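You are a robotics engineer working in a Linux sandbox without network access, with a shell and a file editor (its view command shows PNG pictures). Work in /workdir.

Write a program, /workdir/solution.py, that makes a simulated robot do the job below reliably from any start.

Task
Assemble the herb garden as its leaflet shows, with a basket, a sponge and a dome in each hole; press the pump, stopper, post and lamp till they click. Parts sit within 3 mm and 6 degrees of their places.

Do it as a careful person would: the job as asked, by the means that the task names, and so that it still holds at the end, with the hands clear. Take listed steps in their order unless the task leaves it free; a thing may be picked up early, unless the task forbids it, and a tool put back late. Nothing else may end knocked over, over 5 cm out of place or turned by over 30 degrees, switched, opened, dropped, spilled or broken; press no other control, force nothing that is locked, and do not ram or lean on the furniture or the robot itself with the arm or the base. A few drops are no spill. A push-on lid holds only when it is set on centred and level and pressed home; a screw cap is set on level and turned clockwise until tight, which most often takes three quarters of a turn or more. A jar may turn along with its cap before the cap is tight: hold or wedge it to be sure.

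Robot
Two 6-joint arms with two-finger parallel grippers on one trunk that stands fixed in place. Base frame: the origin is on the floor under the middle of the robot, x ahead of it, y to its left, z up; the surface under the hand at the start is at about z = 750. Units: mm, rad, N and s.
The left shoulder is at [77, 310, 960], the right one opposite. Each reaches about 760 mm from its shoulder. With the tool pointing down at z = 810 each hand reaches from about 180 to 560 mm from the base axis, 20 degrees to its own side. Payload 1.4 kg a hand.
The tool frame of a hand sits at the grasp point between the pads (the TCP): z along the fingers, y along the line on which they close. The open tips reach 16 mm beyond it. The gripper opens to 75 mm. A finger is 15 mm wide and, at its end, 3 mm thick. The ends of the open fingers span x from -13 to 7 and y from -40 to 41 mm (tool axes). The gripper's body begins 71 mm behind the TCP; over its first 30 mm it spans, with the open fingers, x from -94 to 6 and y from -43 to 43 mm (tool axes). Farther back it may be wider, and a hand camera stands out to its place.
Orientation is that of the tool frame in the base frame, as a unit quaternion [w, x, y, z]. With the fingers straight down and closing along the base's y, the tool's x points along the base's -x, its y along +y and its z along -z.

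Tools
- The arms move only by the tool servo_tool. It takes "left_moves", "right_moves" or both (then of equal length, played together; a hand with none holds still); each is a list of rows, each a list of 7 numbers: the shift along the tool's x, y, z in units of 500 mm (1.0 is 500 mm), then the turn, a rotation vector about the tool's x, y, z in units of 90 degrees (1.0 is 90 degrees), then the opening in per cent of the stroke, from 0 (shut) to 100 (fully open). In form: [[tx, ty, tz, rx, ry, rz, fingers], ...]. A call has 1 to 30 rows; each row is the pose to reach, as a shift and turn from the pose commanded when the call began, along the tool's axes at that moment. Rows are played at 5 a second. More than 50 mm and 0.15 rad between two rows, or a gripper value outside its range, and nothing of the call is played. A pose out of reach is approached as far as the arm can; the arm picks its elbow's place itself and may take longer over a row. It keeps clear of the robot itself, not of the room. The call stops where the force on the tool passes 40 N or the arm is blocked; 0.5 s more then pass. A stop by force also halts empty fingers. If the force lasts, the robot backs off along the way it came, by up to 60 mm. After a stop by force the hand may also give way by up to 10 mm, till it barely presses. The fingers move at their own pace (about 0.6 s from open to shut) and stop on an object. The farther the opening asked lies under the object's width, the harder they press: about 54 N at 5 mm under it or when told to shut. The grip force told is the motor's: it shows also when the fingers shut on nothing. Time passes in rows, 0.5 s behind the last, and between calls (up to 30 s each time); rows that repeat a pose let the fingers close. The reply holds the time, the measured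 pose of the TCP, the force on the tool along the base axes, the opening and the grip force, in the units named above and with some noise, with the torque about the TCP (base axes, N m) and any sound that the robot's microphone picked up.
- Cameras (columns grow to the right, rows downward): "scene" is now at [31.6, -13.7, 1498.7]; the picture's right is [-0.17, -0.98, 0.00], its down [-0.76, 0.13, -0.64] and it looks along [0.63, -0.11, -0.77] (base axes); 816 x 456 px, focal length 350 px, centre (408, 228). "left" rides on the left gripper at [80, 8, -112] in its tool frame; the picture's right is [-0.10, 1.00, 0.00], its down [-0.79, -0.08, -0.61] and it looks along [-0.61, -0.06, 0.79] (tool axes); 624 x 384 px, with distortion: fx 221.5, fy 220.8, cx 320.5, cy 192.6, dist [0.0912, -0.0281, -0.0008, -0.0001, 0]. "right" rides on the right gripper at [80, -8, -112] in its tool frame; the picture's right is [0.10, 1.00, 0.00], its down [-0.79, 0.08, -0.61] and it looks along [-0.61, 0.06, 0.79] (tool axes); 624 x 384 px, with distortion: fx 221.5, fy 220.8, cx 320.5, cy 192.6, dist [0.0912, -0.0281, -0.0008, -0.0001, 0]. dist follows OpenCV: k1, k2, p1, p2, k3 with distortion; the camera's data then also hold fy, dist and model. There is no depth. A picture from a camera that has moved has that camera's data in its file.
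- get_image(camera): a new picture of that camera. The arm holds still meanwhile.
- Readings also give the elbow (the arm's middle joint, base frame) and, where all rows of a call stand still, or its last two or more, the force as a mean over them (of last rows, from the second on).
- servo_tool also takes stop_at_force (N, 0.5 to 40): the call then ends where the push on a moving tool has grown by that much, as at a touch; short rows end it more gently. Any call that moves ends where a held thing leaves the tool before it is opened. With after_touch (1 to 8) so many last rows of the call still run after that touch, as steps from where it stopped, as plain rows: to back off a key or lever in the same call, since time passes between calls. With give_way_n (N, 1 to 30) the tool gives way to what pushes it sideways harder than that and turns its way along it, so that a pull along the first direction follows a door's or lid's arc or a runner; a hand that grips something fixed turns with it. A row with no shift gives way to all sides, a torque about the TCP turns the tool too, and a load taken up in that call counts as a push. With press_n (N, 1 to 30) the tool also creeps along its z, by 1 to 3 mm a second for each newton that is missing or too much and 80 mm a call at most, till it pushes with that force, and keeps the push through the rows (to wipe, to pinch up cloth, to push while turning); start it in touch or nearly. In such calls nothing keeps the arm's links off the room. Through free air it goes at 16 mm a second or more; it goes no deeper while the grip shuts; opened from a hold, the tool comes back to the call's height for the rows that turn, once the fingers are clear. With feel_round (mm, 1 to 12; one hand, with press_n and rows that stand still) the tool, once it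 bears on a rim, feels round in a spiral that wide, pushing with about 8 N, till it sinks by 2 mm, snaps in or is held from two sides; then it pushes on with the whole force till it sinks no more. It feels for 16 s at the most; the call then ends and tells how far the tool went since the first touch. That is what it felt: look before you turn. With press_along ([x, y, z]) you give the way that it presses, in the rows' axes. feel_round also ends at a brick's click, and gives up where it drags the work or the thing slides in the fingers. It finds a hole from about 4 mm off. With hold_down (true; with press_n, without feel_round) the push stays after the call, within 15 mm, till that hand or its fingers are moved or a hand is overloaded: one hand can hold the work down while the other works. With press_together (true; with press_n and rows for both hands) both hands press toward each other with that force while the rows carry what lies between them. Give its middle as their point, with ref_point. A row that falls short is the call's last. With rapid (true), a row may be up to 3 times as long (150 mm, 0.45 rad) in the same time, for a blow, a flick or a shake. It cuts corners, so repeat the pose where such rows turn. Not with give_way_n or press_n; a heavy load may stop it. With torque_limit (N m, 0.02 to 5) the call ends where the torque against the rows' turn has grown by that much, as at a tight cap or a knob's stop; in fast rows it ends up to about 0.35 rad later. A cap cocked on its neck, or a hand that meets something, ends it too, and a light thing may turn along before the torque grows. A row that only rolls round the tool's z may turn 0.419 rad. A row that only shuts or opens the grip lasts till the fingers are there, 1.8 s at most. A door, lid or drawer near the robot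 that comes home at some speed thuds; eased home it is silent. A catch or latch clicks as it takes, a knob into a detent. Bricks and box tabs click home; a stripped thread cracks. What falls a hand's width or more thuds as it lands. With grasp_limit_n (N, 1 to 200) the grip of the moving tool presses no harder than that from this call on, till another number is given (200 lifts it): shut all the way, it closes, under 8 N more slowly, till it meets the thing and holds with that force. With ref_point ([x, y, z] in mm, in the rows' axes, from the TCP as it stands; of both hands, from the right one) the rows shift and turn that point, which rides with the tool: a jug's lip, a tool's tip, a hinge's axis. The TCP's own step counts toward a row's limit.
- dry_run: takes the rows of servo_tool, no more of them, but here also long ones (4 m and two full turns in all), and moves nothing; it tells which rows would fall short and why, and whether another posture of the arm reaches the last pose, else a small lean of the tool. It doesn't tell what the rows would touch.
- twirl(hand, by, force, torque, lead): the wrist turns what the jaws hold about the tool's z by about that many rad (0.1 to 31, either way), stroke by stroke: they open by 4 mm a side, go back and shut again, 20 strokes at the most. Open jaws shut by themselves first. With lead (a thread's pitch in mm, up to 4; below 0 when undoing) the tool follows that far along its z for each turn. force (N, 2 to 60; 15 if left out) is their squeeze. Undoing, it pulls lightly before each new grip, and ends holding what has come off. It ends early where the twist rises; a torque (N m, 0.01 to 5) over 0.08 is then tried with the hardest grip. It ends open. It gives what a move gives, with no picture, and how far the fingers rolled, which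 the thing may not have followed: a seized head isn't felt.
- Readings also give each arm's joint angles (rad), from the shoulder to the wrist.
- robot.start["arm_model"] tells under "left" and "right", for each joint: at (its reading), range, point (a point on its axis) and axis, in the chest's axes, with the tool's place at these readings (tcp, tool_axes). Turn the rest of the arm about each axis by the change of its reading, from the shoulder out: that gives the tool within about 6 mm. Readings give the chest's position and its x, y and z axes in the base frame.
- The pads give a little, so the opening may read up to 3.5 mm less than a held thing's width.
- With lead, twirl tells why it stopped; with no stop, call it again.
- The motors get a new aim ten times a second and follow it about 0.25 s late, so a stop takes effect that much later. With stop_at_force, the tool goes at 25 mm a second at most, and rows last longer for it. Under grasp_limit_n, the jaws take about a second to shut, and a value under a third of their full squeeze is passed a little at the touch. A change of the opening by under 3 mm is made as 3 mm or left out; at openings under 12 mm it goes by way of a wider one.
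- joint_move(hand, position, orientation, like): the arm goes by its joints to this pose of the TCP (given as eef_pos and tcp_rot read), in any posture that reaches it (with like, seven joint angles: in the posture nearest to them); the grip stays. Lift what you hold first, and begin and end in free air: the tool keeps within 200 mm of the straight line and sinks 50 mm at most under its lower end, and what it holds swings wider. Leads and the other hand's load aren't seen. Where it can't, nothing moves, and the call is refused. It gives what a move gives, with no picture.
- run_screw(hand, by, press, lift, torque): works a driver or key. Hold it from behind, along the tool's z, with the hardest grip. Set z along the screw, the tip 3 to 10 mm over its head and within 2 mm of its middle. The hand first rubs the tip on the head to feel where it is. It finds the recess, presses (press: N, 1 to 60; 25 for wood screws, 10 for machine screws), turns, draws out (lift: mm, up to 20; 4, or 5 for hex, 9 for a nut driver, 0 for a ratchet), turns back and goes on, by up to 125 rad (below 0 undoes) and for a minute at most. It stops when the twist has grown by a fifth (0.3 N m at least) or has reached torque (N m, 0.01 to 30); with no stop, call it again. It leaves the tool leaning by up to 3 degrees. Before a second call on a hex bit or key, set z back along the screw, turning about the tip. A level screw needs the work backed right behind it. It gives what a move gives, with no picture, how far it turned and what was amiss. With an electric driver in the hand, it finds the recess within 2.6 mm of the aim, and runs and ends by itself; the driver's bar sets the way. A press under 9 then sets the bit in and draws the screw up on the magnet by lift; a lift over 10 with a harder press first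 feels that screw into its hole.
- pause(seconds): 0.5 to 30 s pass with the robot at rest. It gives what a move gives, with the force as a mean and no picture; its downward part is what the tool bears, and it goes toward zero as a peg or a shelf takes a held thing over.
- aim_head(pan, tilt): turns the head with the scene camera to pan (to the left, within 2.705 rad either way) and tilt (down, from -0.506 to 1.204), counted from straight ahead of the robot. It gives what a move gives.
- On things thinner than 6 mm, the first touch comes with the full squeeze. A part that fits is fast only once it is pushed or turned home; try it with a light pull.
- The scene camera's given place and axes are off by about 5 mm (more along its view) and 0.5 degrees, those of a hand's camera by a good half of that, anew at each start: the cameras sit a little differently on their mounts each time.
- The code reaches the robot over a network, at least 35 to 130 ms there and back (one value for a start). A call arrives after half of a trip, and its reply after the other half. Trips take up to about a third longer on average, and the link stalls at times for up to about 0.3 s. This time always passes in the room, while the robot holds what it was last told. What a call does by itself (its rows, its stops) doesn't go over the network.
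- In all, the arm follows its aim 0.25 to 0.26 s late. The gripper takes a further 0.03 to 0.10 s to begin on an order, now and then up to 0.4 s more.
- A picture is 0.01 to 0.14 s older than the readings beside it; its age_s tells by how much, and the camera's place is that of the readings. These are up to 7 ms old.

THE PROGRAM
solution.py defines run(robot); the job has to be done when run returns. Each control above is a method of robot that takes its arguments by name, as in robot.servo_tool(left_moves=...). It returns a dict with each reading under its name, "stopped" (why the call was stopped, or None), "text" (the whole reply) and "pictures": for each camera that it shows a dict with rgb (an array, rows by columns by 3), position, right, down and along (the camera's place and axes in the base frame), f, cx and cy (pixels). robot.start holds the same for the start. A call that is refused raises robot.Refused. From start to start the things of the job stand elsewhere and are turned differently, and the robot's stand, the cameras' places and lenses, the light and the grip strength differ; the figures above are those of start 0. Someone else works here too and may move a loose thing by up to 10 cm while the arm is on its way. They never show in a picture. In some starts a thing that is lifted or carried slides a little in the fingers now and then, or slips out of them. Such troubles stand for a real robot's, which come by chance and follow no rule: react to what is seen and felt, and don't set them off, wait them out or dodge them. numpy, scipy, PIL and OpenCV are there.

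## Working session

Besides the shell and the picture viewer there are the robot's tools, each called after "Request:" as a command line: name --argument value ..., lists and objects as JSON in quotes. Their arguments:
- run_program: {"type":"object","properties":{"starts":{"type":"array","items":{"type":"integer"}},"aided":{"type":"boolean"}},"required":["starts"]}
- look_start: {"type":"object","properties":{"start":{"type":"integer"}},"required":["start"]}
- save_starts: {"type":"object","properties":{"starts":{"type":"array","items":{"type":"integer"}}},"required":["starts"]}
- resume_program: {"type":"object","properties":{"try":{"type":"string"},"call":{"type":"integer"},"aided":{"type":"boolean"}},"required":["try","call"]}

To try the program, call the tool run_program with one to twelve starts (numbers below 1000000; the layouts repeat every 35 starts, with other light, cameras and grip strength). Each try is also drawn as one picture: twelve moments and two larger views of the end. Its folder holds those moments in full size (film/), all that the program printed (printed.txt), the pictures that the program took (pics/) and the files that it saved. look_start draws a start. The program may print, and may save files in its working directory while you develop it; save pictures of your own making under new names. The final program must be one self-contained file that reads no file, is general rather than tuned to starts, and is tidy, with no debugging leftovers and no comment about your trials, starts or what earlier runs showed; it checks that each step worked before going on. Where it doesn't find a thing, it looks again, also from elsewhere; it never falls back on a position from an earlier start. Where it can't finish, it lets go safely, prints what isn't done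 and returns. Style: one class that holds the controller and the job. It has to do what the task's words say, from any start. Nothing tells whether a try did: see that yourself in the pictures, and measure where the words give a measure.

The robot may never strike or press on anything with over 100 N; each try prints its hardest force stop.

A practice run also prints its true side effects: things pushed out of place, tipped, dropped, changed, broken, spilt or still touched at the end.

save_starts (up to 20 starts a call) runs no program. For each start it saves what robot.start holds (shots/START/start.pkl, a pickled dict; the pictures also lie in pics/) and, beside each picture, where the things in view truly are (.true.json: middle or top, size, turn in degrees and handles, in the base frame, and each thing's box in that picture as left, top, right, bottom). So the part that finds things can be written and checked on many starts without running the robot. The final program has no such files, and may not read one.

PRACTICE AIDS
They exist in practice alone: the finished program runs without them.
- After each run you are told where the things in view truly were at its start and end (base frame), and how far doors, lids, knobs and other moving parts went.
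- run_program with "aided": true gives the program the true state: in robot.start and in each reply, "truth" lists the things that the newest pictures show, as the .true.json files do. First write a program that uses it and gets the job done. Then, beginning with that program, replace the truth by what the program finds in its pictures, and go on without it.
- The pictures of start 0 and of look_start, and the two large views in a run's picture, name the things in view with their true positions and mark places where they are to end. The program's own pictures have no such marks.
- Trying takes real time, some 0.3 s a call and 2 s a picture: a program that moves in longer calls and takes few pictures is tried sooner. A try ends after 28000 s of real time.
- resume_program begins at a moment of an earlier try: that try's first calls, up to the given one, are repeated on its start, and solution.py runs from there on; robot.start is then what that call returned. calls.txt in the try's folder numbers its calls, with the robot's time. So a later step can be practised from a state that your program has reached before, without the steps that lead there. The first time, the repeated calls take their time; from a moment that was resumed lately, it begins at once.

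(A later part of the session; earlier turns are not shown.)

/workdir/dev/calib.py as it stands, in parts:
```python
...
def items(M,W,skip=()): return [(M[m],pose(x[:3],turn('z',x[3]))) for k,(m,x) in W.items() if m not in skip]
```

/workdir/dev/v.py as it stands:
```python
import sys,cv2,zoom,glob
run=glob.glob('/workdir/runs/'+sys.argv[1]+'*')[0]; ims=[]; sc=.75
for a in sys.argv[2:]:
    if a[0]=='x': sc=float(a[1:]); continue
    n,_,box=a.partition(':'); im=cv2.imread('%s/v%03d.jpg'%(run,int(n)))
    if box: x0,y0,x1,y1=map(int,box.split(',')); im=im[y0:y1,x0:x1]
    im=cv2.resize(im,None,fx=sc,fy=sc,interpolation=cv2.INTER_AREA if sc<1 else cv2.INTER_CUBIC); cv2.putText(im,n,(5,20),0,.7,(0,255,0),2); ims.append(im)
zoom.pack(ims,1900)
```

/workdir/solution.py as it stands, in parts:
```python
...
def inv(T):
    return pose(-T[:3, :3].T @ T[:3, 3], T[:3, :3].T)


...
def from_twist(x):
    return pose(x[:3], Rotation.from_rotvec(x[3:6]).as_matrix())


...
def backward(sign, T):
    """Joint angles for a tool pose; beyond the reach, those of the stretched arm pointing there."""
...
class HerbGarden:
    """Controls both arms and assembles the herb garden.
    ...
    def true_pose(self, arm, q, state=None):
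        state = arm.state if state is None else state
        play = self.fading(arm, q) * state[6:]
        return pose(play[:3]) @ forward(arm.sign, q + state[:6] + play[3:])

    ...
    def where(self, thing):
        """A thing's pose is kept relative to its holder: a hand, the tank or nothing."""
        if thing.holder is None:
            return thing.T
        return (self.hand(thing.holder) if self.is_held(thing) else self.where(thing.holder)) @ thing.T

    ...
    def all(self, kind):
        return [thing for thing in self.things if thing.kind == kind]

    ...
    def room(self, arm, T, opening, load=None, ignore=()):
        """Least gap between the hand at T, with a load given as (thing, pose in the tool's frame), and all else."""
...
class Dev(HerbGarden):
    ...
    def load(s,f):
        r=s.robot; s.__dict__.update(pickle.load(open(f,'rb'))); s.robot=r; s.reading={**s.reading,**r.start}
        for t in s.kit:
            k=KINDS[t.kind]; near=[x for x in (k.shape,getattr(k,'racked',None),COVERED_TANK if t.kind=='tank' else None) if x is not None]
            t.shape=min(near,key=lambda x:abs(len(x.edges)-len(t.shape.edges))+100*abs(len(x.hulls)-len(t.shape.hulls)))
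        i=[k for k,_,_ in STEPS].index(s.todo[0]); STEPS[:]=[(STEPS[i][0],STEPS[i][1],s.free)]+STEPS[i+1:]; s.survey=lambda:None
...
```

View /workdir/dev/m.png

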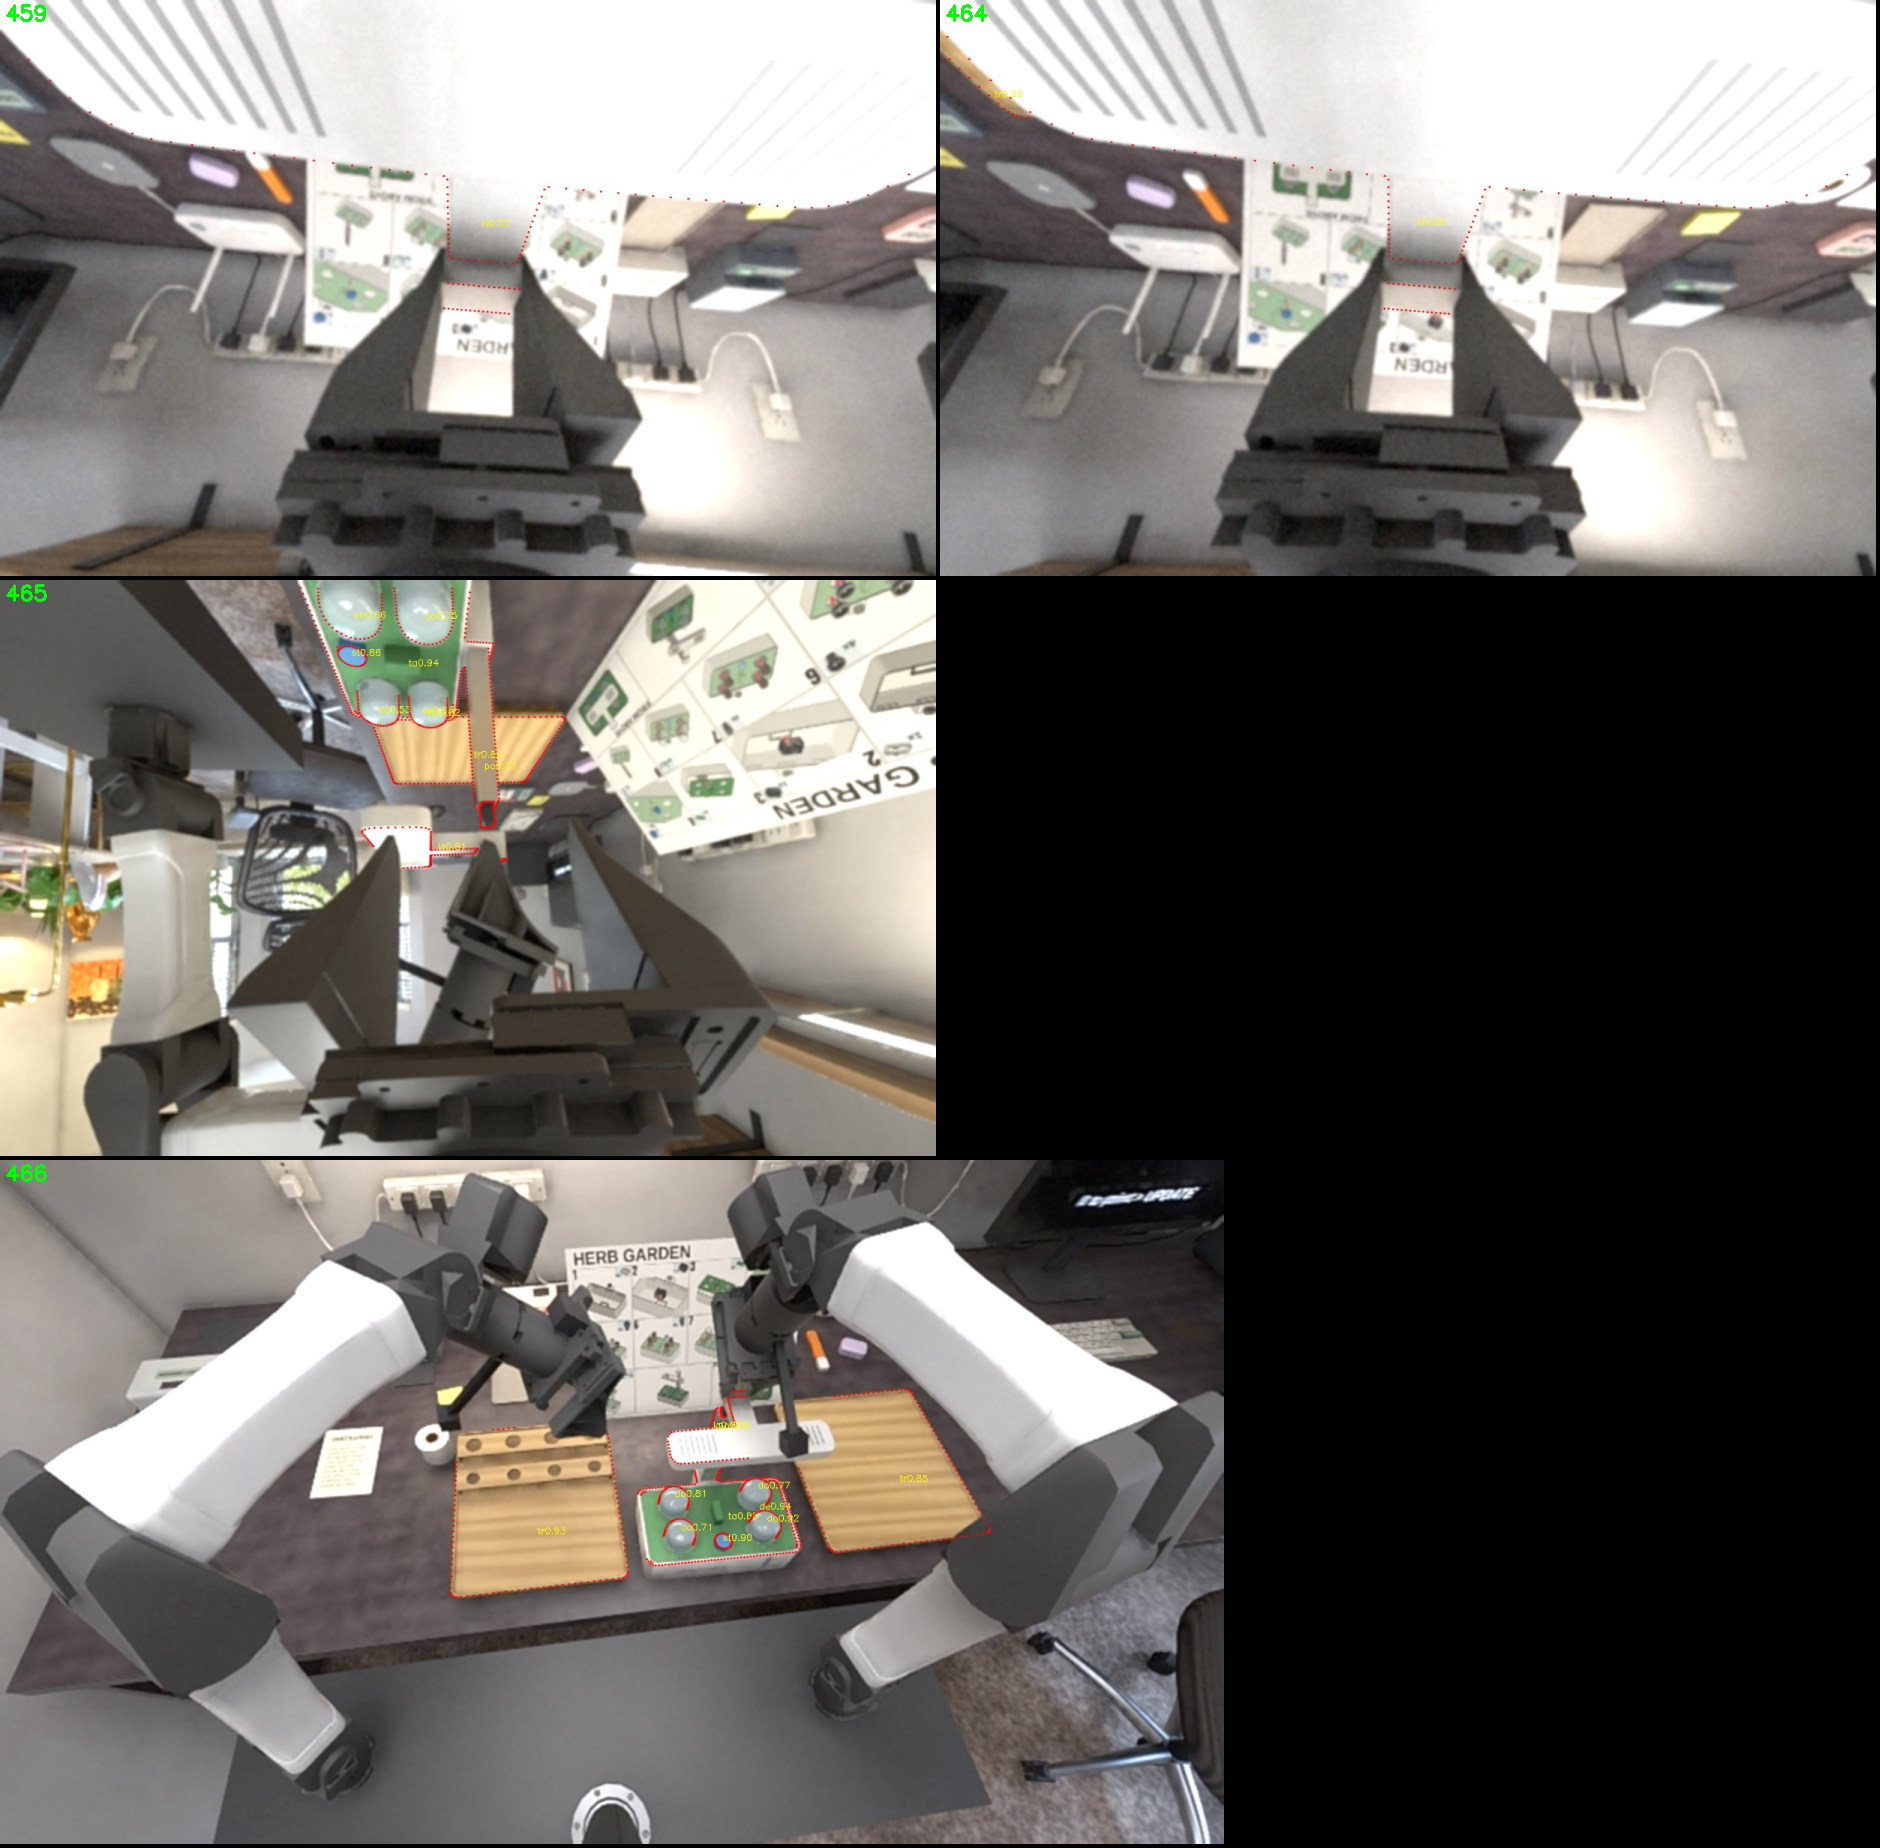

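```bash
cd /workdir/runs; awk '$1>=22 && $1<=46' 015_start102/dev.txt | cut -c1-150 | head -24; echo; grep -E "PLAN|in [0-9]|REFIT|ASTRAY|seated|SETBACK|HEARD|STOP|down |press (4|35)" 015_start104/dev.txt | cut -c1-110 | head -32;  cd ../dev; python3 v.py 015_start102 32 34 x0.6
```

```text
 24  look r  [ -0.1  -0.5   0.3 | -0.3 -0.2 -0.0]  ta79
 24 confirm tank 0.70
 24 PLAN pump right at [271.6  47.  774. ] to [ 270.2 -169.   756. ] yaw 1 -> -1 tilt 0 0 0.0s
 26  look r  [  3.2  -4.8  -2.1 | -1.1 -0.4 -0.3]  tr31 ta70
 26 confirm pump 0.64
 28  look r  [ -0.7   0.1   0.1 | -0.1  0.0 -0.1]  ta72
 28 confirm pump 0.63
 29 down       r [ -0.7  -0.4  -0.9 |  0.2 -0.0 -0.0] F [-4.1 -5.1  2. ] op 61.8  
 32 REFIT pump 0.40 -> 0.66 [ -3.9  -0.4  -8.6 |  0.5 -32.9  0.5]
 32  look r  [  0.4   0.0  -0.3 | -0.0 -0.0 -0.0] held [ -0.1   0.0   0.1 |  0.0 -0.0 -0.1] 0.61 w[ 0.5 -0.1 -0.4] ta72 pu60
 34 REFIT pump 0.22 -> 0.77 [  7.4   0.3   6.7 | -0.5 30.6 -0.9]
 34  look r  [  4.8   2.6   3.3 |  0.5 -0.8 -0.3] held [  0.1   0.2  -0.1 | -0.0  0.0  0.1] 0.86 w[7.1 4.2 3.8] ta14 pu86
 35 STOP stopped in row 16 (right hand): the force on the tool passed its limit at 42 N (the readings are from after the stop); the commanded pose is 
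 35 SETBACK stopped in row 16 (right hand): the force on the tool passed its limit at 42 N (the readings are from after the stop); the commanded pose 
 39  look r  [  1.0  -0.9   2.3 |  0.3 -0.6  0.2] held [ -0.2   0.1  -0.1 | -0.0  0.3  0.0] 0.84 w[2.4 0.2 3.3] tr01 ta09 de00 la25 po34 pu83
 40 STOP stopped in row 4 (right hand): the force on the tool passed its limit at 46 N (the readings are from after the stop); the commanded pose is n
 40 SETBACK stopped in row 4 (right hand): the force on the tool passed its limit at 46 N (the readings are from after the stop); the commanded pose i
 44  look r  [  1.3  -1.6  -0.2 |  0.1  0.0 -0.2] held [ -0.1   0.0  -0.2 |  0.0  0.1  0.0] 0.79 w[ 1.4 -1.8 -0.1] tr00 ta05 de00 la28 po34 pu78
 45 STOP stopped in row 3 (right hand): the force on the tool passed its limit at 44 N (the readings are from after the stop); the commanded pose is n
 45 SETBACK stopped in row 3 (right hand): the force on the tool passed its limit at 44 N (the readings are from after the stop); the commanded pose i

 15 down       r [  1.2   0.7   0.7 |  0.0 -0.0  0.0] F [-0.2  1.2  1.7] op 38.0  
 23 PLAN pump right at [275.6 141.4 774. ] to [282.7 -67.6 756. ] yaw 91 -> 88 tilt 18 18 0.1s
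 29 down       r [ -1.6  -0.8  -1.7 | -0.0 -0.1  0.1] F [0.4 0.2 2. ] op 51.7  
 32 REFIT pump 0.39 -> 0.51 [ -4.7  -0.2   6.4 | -0.6 -3.4 -0.5]
 37 in 0       r [  0.4   0.9   3.1 | -0.0 -0.0  0.2] F [3.1 0.5 6. ] op 31.2  
 41 seated pump 0.65
 46 press 4    r [  0.3   0.8   5.2 |  0.3 -0.3  0.0] F [-1.  -1.2  6.6] op 16.1  
 53 press 35   r [ -4.0  -4.0  -1.6 | -0.9  0.7  0.2] F [ 0.6  1.5 33.7] op 16.1  
 55 PLAN deck right at [ 300.2 -395.9  774. ] to [282.9 -67.9 818. ] yaw 0 -> -2 tilt 0 0 0.0s
 58 down       r [  0.2  -0.8   0.0 |  0.3 -0.1 -0.2] F [1.3 0.9 2.4] op 34.1  
 61 REFIT deck 0.43 -> 0.85 [  0.1   0.1   5.4 | -0.1 -1.5 -0.0]
 63 REFIT deck 0.62 -> 0.82 [ -0.1  -0.1   2.4 |  0.1 -1.1 -0.1]
 67 in 0       r [  0.7   0.5   0.1 |  0.3 -0.4  0.1] F [-0.1 -0.4  1.3] op 13.3  
 71 seated deck 0.83
 71 PLAN stopper right at [273.5 252.8 774. ] to [240.2 -65.5 815.5] yaw 75 -> 73 tilt 42 42 0.5s
 75 down       r [ -1.1  -0.2  -1.0 |  0.1  0.0  0.1] F [0.1 0.4 0.8] op 46.3  
 78 REFIT stopper 0.31 -> 0.43 [ -7.3   0.2  11.5 |  0.5 -1.2  0.4]
 83 in 0       r [ -0.4  -0.5   3.7 |  0.2 -0.1 -0.1] F [-4.  -3.6  9.7] op 22.9  
 87 seated stopper 0.73
 92 press 4    r [  1.6   1.7   1.9 |  0.5 -0.4  0.0] F [0.5 0.7 3.7] op 0.0  
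 94 STOP stopped in row 5 (right hand): the force on the tool passed its limit at 40 N (the readings are from 
 94 SETBACK stopped in row 5 (right hand): the force on the tool passed its limit at 40 N (the readings are fr
 97 SETBACK no stopper can be taken to its seat
100 SETBACK no stopper can be taken to its seat
103 SETBACK no stopper can be taken to its seat
```

View /workdir/dev/m.png

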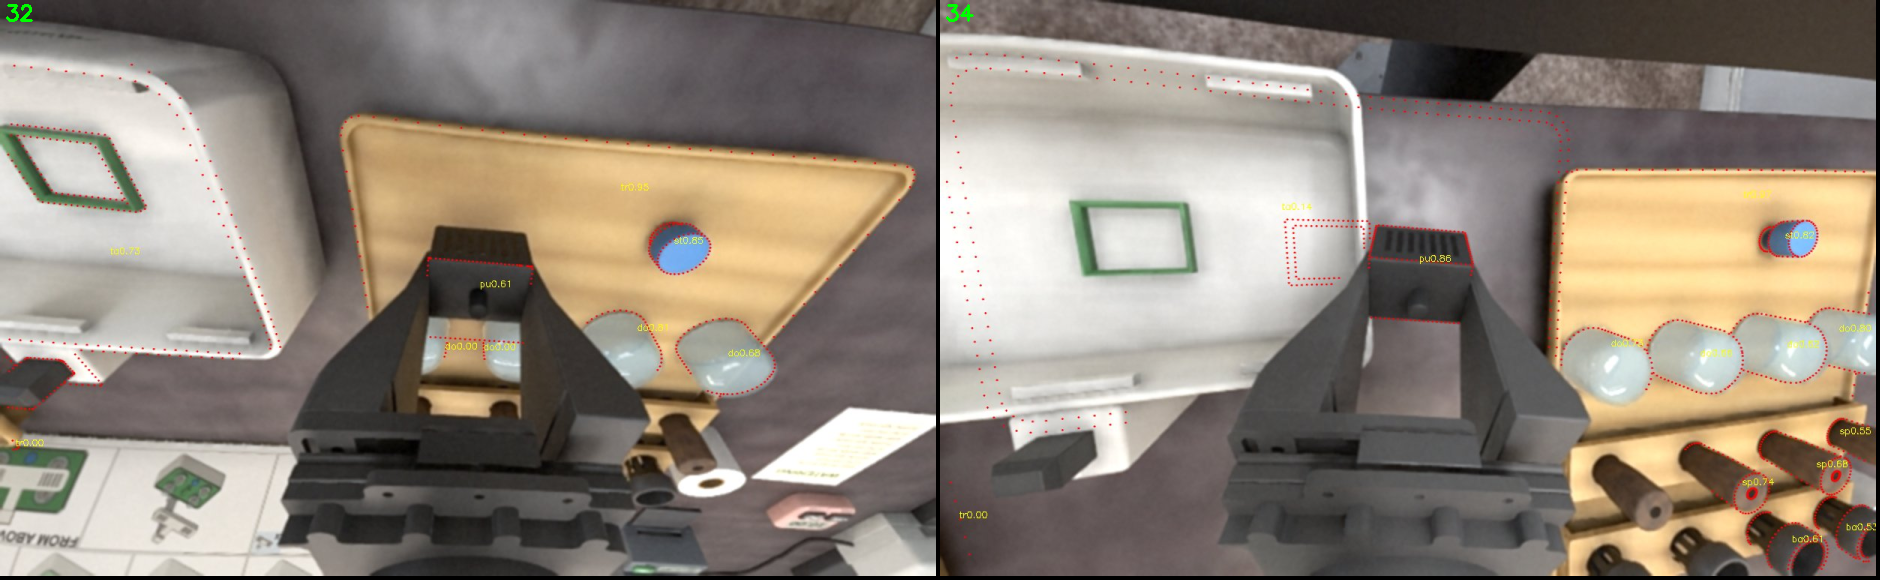

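```bash
cd /workdir/dev; cat > q1.py <<'E'
import pickle,numpy as np,sys
np.set_printoptions(suppress=True,precision=1,linewidth=160)
def log(run): return pickle.load(open('/workdir/runs/%s/log.pkl'%run,'rb'))[1]
L=log('015_start103')
for n in (259,267,275,292,311,357,109,182,200):
    name,k,c=L[n-1]; print(n,name,{a:b for a,b in k.items() if 'moves' not in a},[ (c[h+'_opening'],c[h+'_finger_force']) for h in ('left','right') if h+'_moves' in k], round(c['time_s']-L[n-2][2]['time_s'],1))
L=log('015_start104')
for n in (92,93,94):
    name,k,c=L[n-1]; print(n,np.array(k['right_moves'][-1])*[500,500,500,90,90,90,1],c['right_eef_pos'],c['right_force'],c['right_joint angles'])
E
python3 q1.py
cat > q2.py <<'E'
import sys,pickle,importlib.util,os
os.chdir('/tmp')
sp=importlib.util.spec_from_file_location('solution','/workdir/runs/015_start101/solution.py'); S=importlib.util.module_from_spec(sp); sys.modules['solution']=S; sp.loader.exec_module(S)
import numpy as np
d=pickle.load(open('/workdir/runs/015_start101/state_83_stopper.pkl','rb')); g=S.HerbGarden.__new__(S.HerbGarden); g.__dict__.update(d)
L=pickle.load(open('/workdir/runs/015_start101/log.pkl','rb'))[1]; rows=L[83][1]['right_moves']; arm=g.right; deck=g.all('deck')[0]
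for r in rows[:9]:
    T=g.true_pose(arm,S.backward(1,arm.command@S.from_twist(np.array(r[:6])*S.ROW_UNITS)))
    print((S.inv(g.where(deck))@T@S.FINGERTIPS)[:3,3],'room %.1f'%g.room(arm,T,46))
E
python3 q2.py
```

```text
259 servo_tool {'grasp_limit_n': 8} [(51.2, 11.5)] 5.8
267 servo_tool {'grasp_limit_n': 8} [(51.4, 6.1)] 5.8
275 servo_tool {'grasp_limit_n': 8} [(47.3, 7.1)] 2.9
292 servo_tool {'grasp_limit_n': 8} [(46.8, 6.3)] 2.9
311 servo_tool {'grasp_limit_n': 8} [(46.8, 11.4)] 2.4
357 servo_tool {'grasp_limit_n': 8} [(46.8, 11.0)] 2.4
109 servo_tool {'grasp_limit_n': 10} [(38.4, 11.1)] 3.2
182 servo_tool {'grasp_limit_n': 5} [(24.2, 4.0)] 2.4
200 servo_tool {'grasp_limit_n': 5} [(24.5, 4.6)] 2.3
92 [15.6  4.3 -2.6 -0.5  3.4  1.2  0. ] [237.4, -68.7, 851.1] [0.5, 0.7, 3.7] [0.782, -0.148, 0.0, 2.634, 0.003, 1.244, -0.36]
93 [31.3  8.4 -1.1 -1.1  6.2  1.9  0. ] [236.8, -69.8, 849.0] [1.2, 1.2, 6.5] [0.784, -0.143, 0.0, 2.635, 0.005, 1.248, -0.361]
94 [25.9  6.8 -0.5 -0.9  5.2  1.5  0. ] [230.1, -76.4, 838.9] [-1.4, 0.7, 0.8] [0.785, -0.122, 0.0, 2.646, 0.017, 1.248, -0.36]
[-11.6   1.8  55.9] room 28.0
[-34.4  10.5  50.6] room 22.0
[-58.5  17.8  45.7] room 25.0
[-83.7  23.4  41.4] room 32.6
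[-110.    27.4   37.5] room 28.2
[-137.2   29.4   34.2] room 23.7
[-165.1   29.5   31.5] room 22.2
[-193.7   27.6   29.3] room 40.0
[-222.8   23.4   27.7] room 68.2
```

```bash
cd /workdir/dev; python3 - <<'E'
import pickle,glob
for run in ('014_start1','013_start1','010_start12'):
    st,L=pickle.load(open('/workdir/runs/%s/log.pkl'%run,'rb'))
    t=[c['truth'] for n,k,c in L if c.get('truth')]
    print(run,len(L),len(t))
    if t:
        seen=set()
        for x in [y for tt in t[::-1] for y in tt]:
            k=str(x.get('name')).rstrip('0123456789 _')
            if k not in seen: seen.add(k); print({a:b for a,b in x.items() if a not in('box','boxes')})
        break
E
```

```text
014_start1 420 420
{'name': 'garden tank', 'centre': [371.0, -168.0, 798.0], 'size': [240.0, 165.0, 97.0], 'yaw': -91.0, 'tilt': 0, 'foot_top_z': [750.0, 847.0]}
{'name': 'planting deck', 'centre': [357.0, -168.0, 831.0], 'size': [230.0, 125.0, 27.0], 'yaw': -91.0, 'tilt': 0, 'foot_top_z': [818.0, 845.0]}
{'name': 'net basket', 'centre': [328.0, -234.0, 811.0], 'size': [40.0, 40.0, 48.0], 'yaw': -132.0, 'tilt': 0, 'foot_top_z': [787.0, 835.0]}
{'name': 'seed sponge', 'centre': [329.0, -234.0, 818.0], 'size': [27.0, 27.0, 55.0], 'yaw': -134.0, 'tilt': 0, 'foot_top_z': [790.0, 845.0]}
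{'name': 'sprouting dome', 'centre': [329.0, -234.0, 841.0], 'size': [48.0, 48.0, 36.0], 'yaw': -118.0, 'tilt': 0, 'foot_top_z': [823.0, 858.0]}
{'name': 'filler stopper', 'centre': [315.0, -167.0, 825.0], 'size': [26.0, 26.0, 20.0], 'yaw': -116.0, 'tilt': 0, 'foot_top_z': [815.0, 835.0]}
{'name': 'lamp post', 'centre': [480.0, -71.0, 784.0], 'size': [27.0, 21.0, 182.0], 'yaw': 146.0, 'tilt': 77, 'foot_top_z': [750.0, 818.0]}
{'name': 'water pump', 'centre': [356.0, -168.0, 777.0], 'size': [42.0, 32.0, 42.0], 'yaw': -91.0, 'tilt': 0, 'foot_top_z': [756.0, 798.0]}
```

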